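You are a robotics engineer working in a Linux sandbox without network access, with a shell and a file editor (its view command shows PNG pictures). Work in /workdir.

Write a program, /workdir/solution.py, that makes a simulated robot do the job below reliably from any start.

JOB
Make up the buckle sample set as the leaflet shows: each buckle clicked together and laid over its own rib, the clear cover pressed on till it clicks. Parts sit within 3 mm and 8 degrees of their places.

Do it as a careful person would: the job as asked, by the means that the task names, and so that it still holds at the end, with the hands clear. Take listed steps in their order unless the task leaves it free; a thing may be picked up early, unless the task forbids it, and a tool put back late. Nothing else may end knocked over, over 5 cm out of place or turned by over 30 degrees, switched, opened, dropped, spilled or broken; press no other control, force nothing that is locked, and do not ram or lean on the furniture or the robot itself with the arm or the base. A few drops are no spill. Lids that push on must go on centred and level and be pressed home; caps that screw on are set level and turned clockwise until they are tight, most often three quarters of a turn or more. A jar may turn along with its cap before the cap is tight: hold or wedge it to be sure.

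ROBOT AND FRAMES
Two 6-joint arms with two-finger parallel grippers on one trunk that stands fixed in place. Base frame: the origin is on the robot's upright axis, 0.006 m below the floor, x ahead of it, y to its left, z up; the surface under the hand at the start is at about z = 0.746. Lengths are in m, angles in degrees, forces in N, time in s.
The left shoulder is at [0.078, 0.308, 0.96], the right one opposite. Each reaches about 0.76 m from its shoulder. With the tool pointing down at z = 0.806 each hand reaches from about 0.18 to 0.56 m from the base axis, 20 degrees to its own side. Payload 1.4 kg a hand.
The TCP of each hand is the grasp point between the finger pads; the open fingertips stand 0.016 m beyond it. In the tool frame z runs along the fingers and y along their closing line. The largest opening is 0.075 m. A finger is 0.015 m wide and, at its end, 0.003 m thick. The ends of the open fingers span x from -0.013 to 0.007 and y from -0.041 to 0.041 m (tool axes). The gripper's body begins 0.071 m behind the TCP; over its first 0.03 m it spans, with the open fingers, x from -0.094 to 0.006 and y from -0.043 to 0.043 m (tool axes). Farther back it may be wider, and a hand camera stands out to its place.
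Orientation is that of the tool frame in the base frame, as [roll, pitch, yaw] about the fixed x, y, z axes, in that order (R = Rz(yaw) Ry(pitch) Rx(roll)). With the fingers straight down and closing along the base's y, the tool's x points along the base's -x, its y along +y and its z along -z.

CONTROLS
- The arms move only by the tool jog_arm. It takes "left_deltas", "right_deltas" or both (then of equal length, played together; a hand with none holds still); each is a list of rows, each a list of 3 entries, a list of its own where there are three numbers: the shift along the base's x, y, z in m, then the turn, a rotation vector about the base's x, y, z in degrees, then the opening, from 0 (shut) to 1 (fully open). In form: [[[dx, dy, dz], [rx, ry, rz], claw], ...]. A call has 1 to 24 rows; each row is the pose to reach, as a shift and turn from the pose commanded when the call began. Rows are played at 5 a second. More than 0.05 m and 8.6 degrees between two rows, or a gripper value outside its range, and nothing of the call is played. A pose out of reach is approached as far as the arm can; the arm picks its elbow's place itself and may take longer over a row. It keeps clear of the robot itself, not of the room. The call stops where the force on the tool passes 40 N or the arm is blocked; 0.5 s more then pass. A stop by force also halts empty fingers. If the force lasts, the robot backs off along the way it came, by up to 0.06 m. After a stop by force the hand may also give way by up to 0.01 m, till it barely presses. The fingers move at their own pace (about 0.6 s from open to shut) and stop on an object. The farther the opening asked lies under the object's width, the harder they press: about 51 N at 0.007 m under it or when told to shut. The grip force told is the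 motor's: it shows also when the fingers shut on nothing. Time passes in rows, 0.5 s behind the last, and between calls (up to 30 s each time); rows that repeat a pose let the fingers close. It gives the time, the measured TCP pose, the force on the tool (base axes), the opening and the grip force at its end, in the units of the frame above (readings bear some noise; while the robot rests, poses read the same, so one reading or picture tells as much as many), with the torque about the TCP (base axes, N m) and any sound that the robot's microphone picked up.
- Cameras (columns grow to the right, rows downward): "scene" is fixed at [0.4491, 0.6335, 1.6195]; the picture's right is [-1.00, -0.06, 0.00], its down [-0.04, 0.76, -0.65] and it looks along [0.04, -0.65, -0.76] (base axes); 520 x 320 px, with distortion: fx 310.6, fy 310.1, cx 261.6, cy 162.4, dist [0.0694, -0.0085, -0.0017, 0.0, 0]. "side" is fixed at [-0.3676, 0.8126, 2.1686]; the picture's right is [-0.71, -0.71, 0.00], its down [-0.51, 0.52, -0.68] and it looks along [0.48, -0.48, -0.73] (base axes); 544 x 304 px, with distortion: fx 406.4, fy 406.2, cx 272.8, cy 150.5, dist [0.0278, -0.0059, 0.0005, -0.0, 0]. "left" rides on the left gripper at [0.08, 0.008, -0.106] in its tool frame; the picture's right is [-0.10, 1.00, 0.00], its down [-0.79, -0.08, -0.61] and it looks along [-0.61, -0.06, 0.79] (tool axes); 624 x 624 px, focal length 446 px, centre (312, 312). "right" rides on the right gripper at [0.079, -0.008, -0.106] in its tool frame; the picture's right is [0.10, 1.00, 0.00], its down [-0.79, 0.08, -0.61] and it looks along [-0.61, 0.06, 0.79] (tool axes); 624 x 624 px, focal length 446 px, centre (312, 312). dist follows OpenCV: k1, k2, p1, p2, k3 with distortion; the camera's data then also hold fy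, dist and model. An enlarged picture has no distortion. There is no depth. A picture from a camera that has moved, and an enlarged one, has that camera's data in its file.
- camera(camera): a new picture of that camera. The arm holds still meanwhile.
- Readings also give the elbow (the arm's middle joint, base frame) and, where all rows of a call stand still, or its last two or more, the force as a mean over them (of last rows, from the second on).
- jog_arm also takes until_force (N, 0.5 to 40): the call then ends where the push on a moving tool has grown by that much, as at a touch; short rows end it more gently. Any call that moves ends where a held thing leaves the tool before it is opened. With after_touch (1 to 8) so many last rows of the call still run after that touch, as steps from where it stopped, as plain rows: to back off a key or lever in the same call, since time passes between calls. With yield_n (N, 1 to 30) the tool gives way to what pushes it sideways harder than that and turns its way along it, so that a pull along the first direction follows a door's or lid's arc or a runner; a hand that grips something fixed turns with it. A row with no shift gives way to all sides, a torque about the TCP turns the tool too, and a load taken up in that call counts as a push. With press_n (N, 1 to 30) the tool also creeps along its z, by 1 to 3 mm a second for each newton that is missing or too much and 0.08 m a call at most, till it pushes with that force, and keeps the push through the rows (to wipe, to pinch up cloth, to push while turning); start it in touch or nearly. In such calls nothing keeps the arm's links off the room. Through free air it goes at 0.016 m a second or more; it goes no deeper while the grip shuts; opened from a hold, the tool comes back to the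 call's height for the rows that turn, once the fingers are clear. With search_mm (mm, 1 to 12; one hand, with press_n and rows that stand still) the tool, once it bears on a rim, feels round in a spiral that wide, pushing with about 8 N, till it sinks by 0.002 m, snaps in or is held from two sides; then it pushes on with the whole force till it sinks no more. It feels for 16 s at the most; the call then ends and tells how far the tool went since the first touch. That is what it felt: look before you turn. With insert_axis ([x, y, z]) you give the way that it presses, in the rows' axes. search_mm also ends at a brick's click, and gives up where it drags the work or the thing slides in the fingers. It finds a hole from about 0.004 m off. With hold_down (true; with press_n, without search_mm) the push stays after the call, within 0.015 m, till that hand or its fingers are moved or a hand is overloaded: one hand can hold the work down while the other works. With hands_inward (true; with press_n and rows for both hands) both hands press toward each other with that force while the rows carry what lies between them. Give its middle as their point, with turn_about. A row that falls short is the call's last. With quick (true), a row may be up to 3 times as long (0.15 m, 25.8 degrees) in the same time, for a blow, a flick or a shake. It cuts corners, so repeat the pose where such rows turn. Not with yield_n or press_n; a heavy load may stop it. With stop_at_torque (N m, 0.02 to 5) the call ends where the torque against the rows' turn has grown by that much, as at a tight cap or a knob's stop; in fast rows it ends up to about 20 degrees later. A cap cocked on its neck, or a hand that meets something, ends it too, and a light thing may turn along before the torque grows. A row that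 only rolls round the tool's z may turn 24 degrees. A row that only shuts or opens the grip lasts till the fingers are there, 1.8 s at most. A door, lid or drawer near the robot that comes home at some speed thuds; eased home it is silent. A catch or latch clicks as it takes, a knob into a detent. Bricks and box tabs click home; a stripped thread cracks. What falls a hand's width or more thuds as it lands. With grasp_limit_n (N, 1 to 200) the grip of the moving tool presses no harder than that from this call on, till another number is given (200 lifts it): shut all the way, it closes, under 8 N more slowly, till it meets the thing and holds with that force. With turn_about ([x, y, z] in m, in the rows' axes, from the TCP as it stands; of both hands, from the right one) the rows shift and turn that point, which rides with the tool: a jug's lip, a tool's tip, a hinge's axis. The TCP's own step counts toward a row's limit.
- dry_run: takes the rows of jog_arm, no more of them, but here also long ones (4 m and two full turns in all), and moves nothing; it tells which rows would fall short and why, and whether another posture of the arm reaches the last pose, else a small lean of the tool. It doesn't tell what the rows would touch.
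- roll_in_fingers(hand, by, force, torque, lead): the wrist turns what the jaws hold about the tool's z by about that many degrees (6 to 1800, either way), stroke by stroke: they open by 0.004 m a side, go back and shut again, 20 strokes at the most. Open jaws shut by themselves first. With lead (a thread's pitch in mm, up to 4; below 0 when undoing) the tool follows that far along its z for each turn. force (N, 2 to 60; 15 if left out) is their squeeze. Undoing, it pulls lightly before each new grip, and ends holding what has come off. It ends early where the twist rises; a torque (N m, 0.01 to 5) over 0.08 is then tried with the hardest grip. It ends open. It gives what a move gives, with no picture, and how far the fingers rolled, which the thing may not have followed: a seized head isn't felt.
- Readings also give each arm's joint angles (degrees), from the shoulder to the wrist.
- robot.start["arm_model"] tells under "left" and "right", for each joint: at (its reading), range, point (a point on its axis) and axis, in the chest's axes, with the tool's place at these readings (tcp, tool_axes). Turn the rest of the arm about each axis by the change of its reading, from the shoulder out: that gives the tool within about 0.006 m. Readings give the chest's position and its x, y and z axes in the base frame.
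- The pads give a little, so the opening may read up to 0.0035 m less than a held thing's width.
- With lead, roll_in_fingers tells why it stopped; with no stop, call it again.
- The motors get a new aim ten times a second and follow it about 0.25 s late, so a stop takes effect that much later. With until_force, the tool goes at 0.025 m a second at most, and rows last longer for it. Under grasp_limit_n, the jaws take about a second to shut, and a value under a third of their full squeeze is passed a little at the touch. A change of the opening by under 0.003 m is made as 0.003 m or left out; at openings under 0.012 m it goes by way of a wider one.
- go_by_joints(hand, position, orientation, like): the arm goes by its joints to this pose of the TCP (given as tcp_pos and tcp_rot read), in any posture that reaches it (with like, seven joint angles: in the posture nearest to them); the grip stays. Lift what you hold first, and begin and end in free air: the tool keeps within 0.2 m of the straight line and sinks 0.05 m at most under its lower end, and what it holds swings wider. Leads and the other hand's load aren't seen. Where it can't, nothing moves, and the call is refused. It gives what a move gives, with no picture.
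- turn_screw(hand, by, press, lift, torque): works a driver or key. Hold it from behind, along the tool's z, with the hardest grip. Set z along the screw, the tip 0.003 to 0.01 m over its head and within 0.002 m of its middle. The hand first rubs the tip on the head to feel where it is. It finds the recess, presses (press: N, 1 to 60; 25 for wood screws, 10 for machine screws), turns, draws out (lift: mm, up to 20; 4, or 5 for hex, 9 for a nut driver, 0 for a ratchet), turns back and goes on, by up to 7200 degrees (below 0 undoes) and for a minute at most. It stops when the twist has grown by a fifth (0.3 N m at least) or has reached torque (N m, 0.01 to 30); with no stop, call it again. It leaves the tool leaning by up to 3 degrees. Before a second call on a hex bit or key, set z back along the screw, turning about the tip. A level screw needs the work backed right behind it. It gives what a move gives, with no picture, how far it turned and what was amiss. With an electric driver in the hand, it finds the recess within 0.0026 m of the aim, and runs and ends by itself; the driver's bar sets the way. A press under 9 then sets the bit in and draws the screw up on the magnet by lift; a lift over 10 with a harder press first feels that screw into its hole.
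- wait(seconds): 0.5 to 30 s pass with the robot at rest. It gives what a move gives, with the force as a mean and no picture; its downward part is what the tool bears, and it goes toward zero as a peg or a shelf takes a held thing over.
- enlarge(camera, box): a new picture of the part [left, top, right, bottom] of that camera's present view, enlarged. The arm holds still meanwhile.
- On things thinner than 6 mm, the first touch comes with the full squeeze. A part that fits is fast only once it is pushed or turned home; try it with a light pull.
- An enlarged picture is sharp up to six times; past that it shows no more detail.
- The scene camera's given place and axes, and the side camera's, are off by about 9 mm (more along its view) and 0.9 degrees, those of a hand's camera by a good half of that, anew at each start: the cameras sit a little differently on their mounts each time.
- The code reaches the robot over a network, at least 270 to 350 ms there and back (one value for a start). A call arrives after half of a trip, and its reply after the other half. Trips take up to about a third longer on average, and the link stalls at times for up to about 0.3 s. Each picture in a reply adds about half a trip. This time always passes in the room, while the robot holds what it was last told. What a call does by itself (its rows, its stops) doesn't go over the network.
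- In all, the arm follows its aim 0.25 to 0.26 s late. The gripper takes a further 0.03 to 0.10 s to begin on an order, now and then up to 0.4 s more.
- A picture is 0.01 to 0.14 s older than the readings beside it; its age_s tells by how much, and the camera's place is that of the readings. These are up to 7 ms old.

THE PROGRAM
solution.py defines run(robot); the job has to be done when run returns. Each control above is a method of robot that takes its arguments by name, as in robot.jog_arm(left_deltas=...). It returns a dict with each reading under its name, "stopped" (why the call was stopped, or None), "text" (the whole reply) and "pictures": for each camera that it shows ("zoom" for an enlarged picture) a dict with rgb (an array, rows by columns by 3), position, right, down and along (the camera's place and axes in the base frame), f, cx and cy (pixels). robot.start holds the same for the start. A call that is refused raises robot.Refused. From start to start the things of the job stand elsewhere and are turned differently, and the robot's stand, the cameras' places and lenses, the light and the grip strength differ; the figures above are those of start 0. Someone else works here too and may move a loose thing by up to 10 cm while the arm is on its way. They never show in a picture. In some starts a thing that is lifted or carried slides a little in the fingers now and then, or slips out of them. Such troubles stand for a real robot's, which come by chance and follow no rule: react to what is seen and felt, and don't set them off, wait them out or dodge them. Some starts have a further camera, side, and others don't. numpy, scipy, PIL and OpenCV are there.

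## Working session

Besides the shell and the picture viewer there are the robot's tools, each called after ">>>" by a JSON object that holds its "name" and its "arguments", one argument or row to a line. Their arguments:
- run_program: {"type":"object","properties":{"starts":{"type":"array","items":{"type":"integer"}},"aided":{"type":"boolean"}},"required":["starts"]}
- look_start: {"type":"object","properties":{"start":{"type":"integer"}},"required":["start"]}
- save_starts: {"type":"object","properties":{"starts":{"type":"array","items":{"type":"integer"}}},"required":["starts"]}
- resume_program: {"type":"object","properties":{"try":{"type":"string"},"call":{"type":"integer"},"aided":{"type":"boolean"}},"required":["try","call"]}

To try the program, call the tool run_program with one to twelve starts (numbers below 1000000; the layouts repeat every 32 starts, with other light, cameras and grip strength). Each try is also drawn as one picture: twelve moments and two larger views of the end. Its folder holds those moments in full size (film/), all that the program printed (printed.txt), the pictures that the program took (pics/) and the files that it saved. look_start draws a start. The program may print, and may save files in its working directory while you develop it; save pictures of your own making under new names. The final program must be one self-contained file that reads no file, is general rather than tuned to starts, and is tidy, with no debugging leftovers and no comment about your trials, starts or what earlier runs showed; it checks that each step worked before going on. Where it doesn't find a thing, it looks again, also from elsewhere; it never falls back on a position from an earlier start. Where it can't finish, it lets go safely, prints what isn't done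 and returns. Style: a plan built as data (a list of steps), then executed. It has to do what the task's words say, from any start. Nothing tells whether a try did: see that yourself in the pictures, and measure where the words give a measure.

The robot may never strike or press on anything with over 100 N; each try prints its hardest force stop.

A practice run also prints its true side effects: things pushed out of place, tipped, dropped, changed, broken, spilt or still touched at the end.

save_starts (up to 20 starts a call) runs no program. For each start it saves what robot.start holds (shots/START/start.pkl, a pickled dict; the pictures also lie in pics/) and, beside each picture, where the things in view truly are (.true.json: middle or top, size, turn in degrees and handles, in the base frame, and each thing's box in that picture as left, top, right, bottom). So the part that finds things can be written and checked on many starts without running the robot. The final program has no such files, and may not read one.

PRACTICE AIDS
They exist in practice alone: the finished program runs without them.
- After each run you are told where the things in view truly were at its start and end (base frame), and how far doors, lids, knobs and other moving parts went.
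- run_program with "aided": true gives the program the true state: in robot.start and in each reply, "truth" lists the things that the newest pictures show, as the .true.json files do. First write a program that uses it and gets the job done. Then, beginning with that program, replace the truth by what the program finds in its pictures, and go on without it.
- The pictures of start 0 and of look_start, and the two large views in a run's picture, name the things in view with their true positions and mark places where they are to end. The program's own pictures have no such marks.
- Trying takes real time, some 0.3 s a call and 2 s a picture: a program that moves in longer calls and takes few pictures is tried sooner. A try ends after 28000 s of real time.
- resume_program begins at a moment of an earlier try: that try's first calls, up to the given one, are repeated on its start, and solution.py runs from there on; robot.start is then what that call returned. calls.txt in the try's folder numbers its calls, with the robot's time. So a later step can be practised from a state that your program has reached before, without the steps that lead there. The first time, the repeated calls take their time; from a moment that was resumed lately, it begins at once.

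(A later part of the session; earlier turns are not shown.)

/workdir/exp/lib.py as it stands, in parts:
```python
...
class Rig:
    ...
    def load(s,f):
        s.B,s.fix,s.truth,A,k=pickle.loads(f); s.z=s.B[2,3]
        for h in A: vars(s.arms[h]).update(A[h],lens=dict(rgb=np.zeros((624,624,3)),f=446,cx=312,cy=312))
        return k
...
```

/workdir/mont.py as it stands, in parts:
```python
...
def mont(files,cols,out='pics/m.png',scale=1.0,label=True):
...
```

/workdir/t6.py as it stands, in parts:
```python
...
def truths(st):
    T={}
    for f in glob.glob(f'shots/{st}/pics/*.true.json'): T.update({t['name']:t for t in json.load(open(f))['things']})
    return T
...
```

View /workdir/pics/m.png

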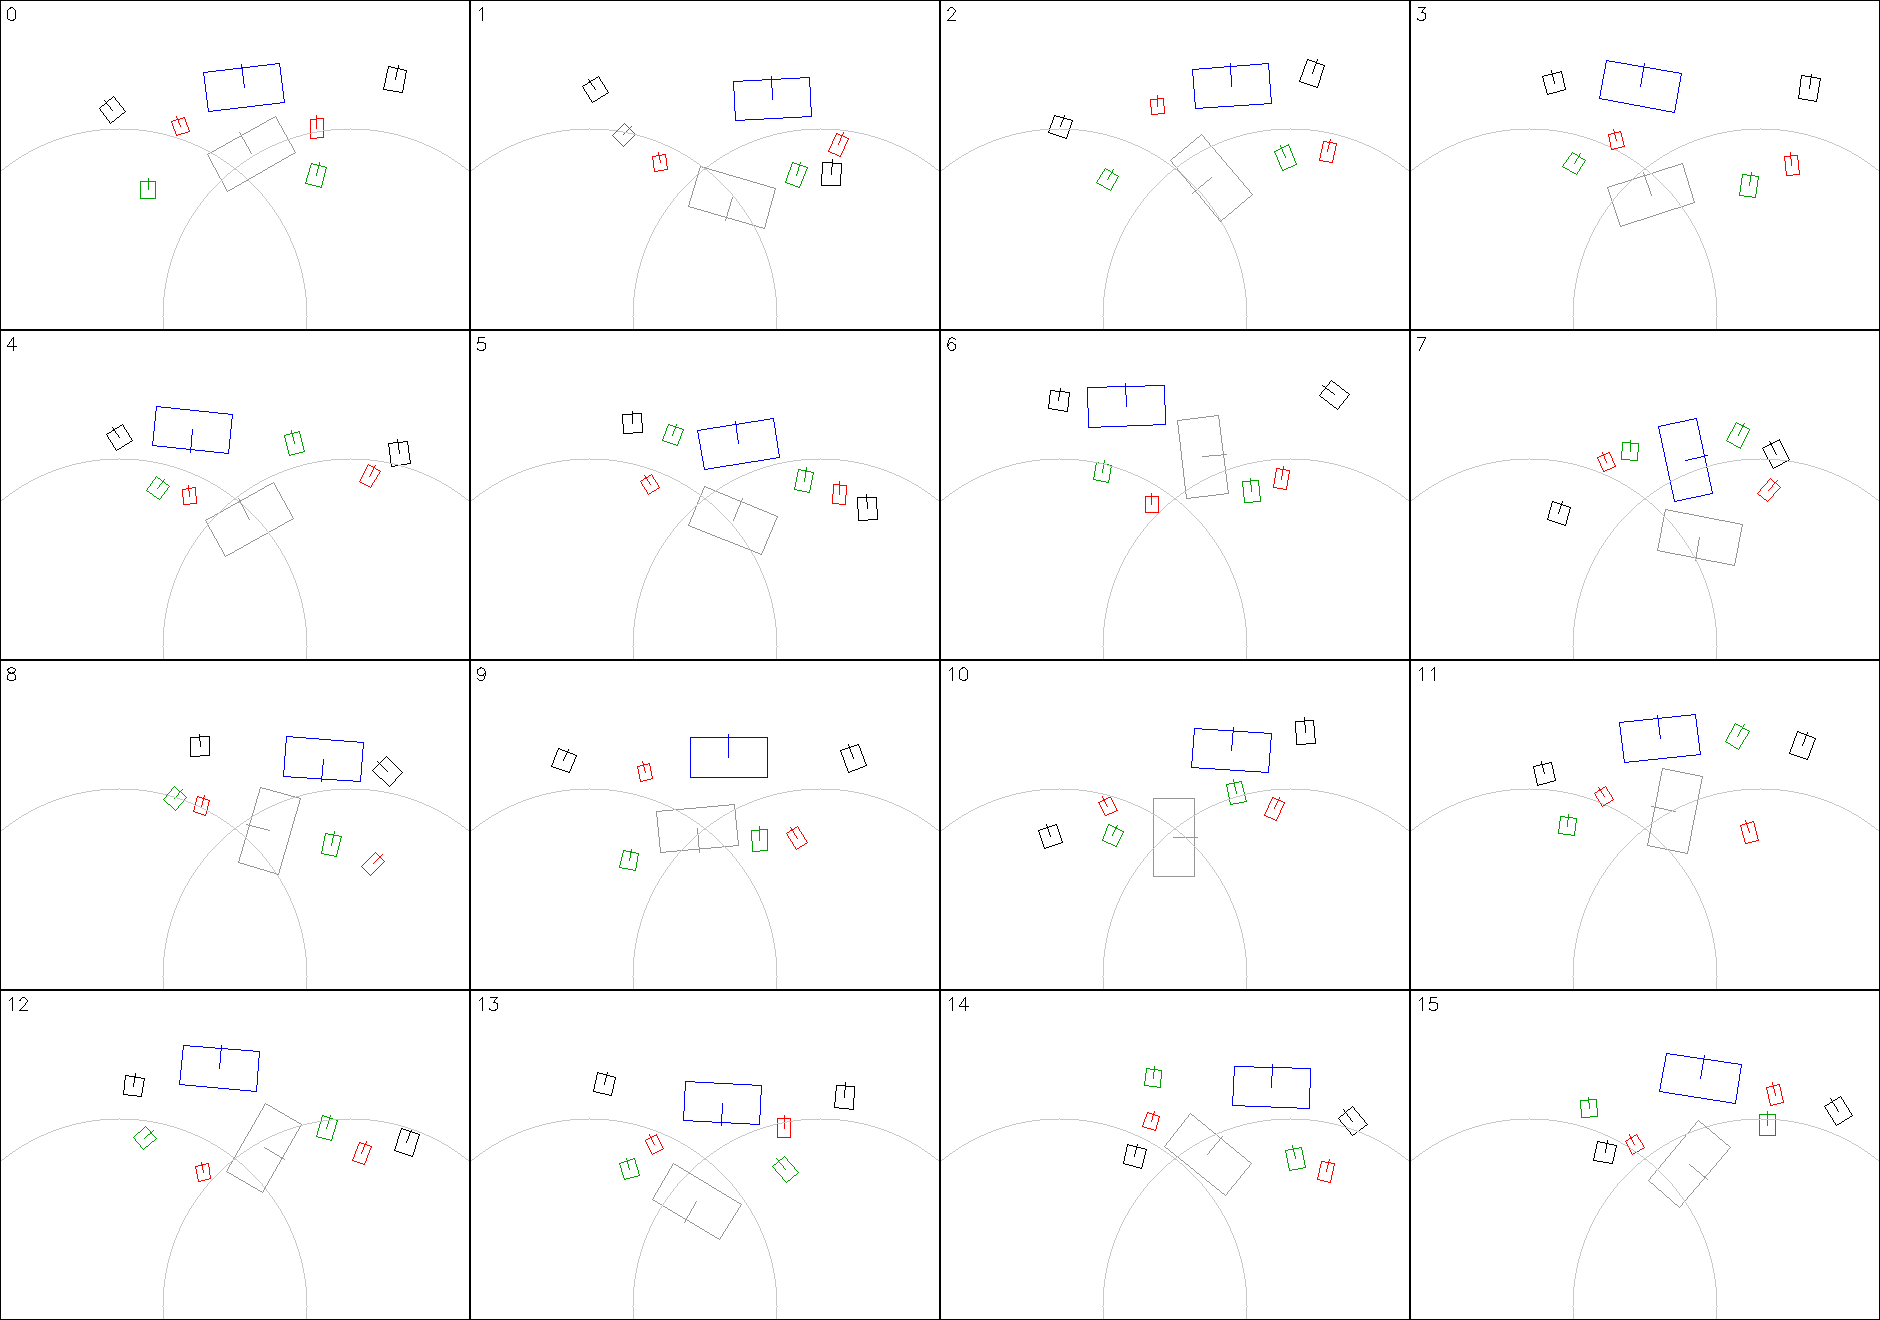

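View /workdir/pics/m2.png

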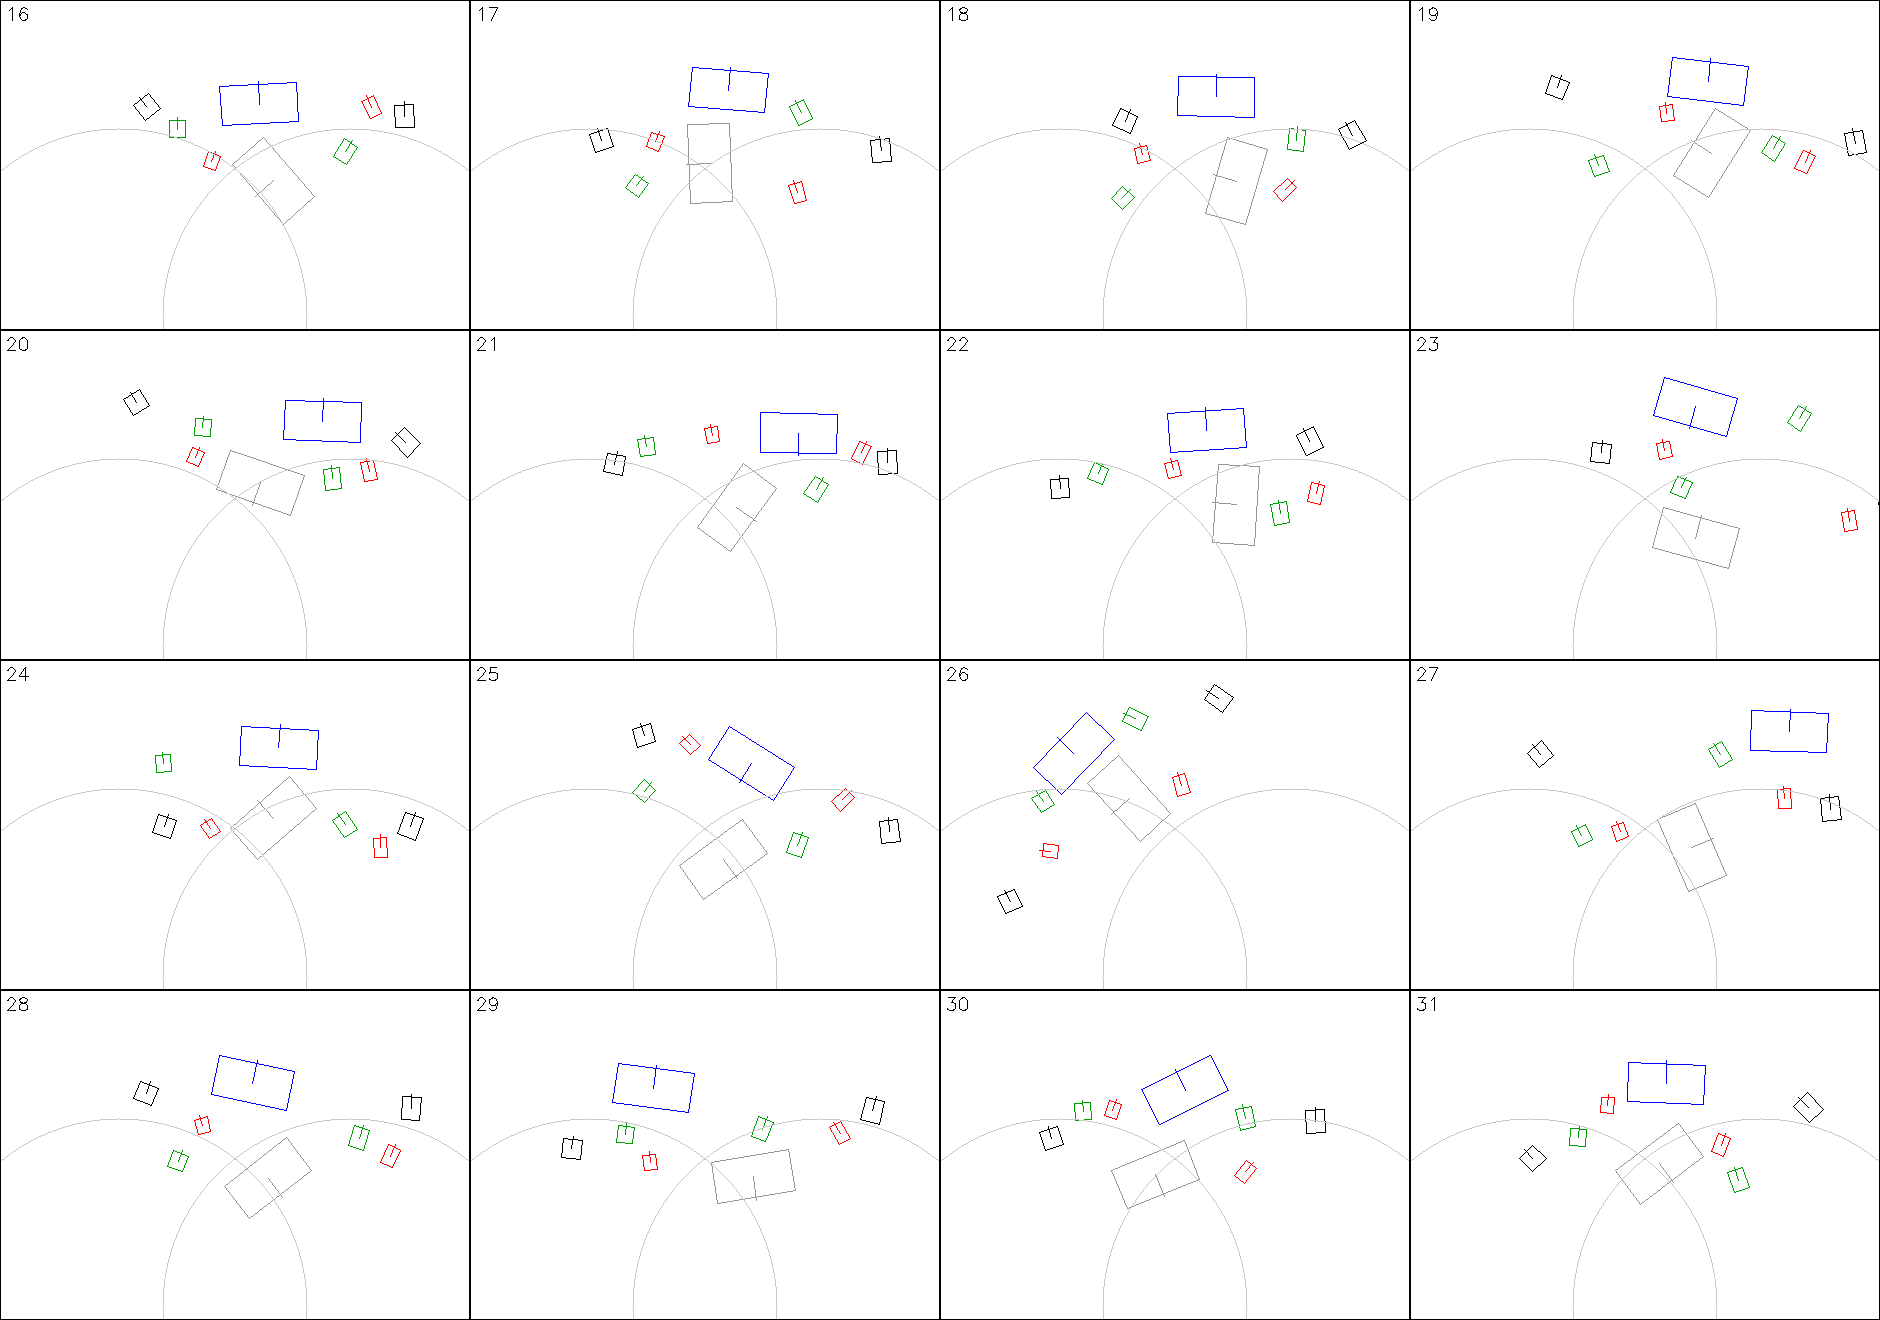

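```bash
cd /workdir && cat runs/019_start3/printed.txt | tail -22; cat > t9.py <<'E'
from t7 import *
for st in (0,3,6,23,26,11):
    s=pickle.load(open(f'shots/{st}/start.pkl','rb')); print(st,[ (k,np.round(p['position'],2),p['rgb'].shape,round(p['f'])) for k,p in s['pictures'].items() if k[0]=='s'])
print(s.keys()); print([ (j['range']) for j in s['arm_model']['left']['joints']] if 'joints' in s['arm_model']['left'] else s['arm_model']['left'])
print(truths(23)['black buckle tongue'])
mont.mont([f'shots/{st}/pics/000_{c}.png' for st in (3,23,26) for c in ('scene','side')],2,scale=1.6)
E
python3 t9.py; tail -5 runs/019_start3/calls.txt | cut -c1-200; wc -l runs/019_start3/calls.txt; ls runs/019_start3/pics | wc -l
```

```text
down [ 0.59  0.23 11.87  0.3   0.47 -0.36] [-0.06 -0.07  0.01 -0.08  0.08  0.  ] [-0.03 -0.29 -0.84]
  arc err [-4.74 -3.5   0.   -0.41  1.27 -0.18] taps 4 gap 1.17
  arc err [-0.26 -0.29  0.02  0.47  0.21  0.05] taps 0 gap 1.12
down [-0.6  -0.47  9.52  0.29  0.44  0.13] [-0.04  0.26  0.05 -0.04  0.02 -0.09] [-0.25 -0.61 -0.92]
  arc err [-5.44  0.55  0.01 -0.35  1.09  0.16] taps 12 gap 0.83
  arc err [ 0.99 -0.79  0.03 -1.11 -0.63 -0.23] taps 1 gap 0.82
  arc err [ 0.36  0.23  0.01 -0.93 -0.39 -0.33] taps 0 gap 0.84
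down [ 0.03 -0.11  9.48 -1.08 -0.11 -0.3 ] [-0.08  0.28 -0.   -0.02  0.11 -0.  ] [-0.27 -0.42 -0.89]
  arc err [-4.25  0.78 -0.01 -0.36  0.67  0.09] taps 4 gap 1.1
  arc err [ 0.7  -0.14  0.03 -0.79 -0.7   0.08] taps 1 gap 1.09
  arc err [-0.11 -0.11  0.02 -0.81 -0.69 -0.49] taps 0 gap 1.09
down [ 0.02 -0.11 10.79 -0.86 -0.57 -0.5 ] [-0.04  0.08  0.01 -0.07  0.02  0.01] [-0.01 -0.26 -0.7 ]
  arc err [-4.12  0.15  0.03 -0.62  0.67  0.39] taps 6 gap 1.07
  arc err [-0.09 -0.65  0.02 -1.03 -0.61 -0.01] taps 4 gap 1.14
  arc err [-0.19 -0.53 -0.03 -1.02 -0.66  0.04] taps 2 gap 1.05
  arc err [-0.21 -0.08 -0.01 -0.91 -0.67  0.18] taps 0 gap 1.08
down [-0.1  -0.3  10.   -1.15 -0.31  0.26] [-0.09  0.25 -0.02  0.12 -0.    0.  ] [-0.81 -1.14 -0.87]
  arc err [-2.7  -2.72  0.02 -0.62  0.71 -0.01] taps 1 gap 1.18
  arc err [-0.26  0.15  0.02  0.18  0.12 -0.1 ] taps 0 gap 1.16
down [-0.45 -0.11  9.64  0.04  0.42  0.04] [-0.07  0.23  0.03  0.04  0.11  0.01] [-0.76 -0.56 -0.75]
[[1.25 3.   1.62 1.88 1.62 1.93]
 [1.25 3.   1.62 1.76 1.58 1.72]]
0 [('scene', array([0.45, 0.63, 1.62]), (320, 520, 3), 311), ('side', array([-0.37,  0.81,  2.17]), (304, 544, 3), 406)]
3 [('scene', array([0.46, 0.59, 1.63]), (320, 520, 3), 340), ('side', array([-0.18,  1.64,  2.19]), (304, 544, 3), 406)]
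6 [('scene', array([0.72, 0.7 , 1.48]), (320, 520, 3), 322), ('side', array([-0.5 ,  1.84,  1.47]), (304, 544, 3), 406)]
23 [('scene', array([0.23, 0.41, 1.68]), (320, 520, 3), 425), ('side', array([0.93, 0.85, 1.6 ]), (304, 544, 3), 406)]
26 [('scene', array([0.23, 0.68, 1.57]), (320, 520, 3), 271), ('side', array([ 0.43, -0.17,  1.76]), (304, 544, 3), 317)]
11 [('scene', array([0.38, 0.61, 1.59]), (320, 520, 3), 345), ('side', array([-0.11,  0.98,  2.13]), (304, 544, 3), 406)]
dict_keys(['stopped', 'text', 'time_s', 'left_tcp_pos', 'left_tcp_rot', 'left_contact_force', 'left_wrist_torque', 'left_width', 'left_grip_force', 'left_joint angles', 'left_elbow', 'right_tcp_pos', 'right_tcp_rot', 'right_contact_force', 'right_wrist_torque', 'right_width', 'right_grip_force', 'right_joint angles', 'right_elbow', 'chest position', 'chest axes', 'pictures', 'arm_model'])
{'at': [-21.37, 7.81, 0.0, 101.8, 72.04, 89.93, -20.41], 'range': [[-148.0, 173.0], [-88.0, 118.0], [0.0, 0.0], [2.0, 175.0], [-88.0, 88.0], [2.0, 178.0], [-118.0, 118.0]], 'point': [[0.06, 0.3, -0.0409], [0.0786, 0.3073, 0.0], [0.0786, 0.3073, 0.0], [0.1121, 0.3203, 0.2615], [0.3457, 0.4118, 0.2358], [0.3805, 0.4254, 0.1607], [0.3428, 0.4106, 0.1266]], 'axis': [[0.0, 0.0, -1.0], [-0.3643, 0.9313, 0.0], [0.0, 0.0, 0.0], [-0.3643, 0.9313, 0.0], [-0.3643, 0.9313, 0.0], [0.9309, 0.3642, -0.0288], [0.0264, 0.0117, 0.9996]], 'slides': [False, False, False, False, False, False, False], 'tcp': [0.2954, 0.4083, -0.0032], 'tool_axes': [[-0.9995, -0.0166, 0.0266], [-0.0169, 0.9998, -0.0112], [-0.0264, -0.0117, -0.9996]]}
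{'name': 'black buckle tongue', 'centre': [0.415, -0.639, 0.754], 'size': [0.049, 0.015, 0.059], 'yaw': -70.0, 'tilt': 90, 'foot_top_z': [0.746, 0.761]}
122 266.8 s jog_arm
123 267.1 s camera
124 269.3 s jog_arm
125 269.6 s camera
126 272.9 s jog_arm
126 runs/019_start3/calls.txt
44
```

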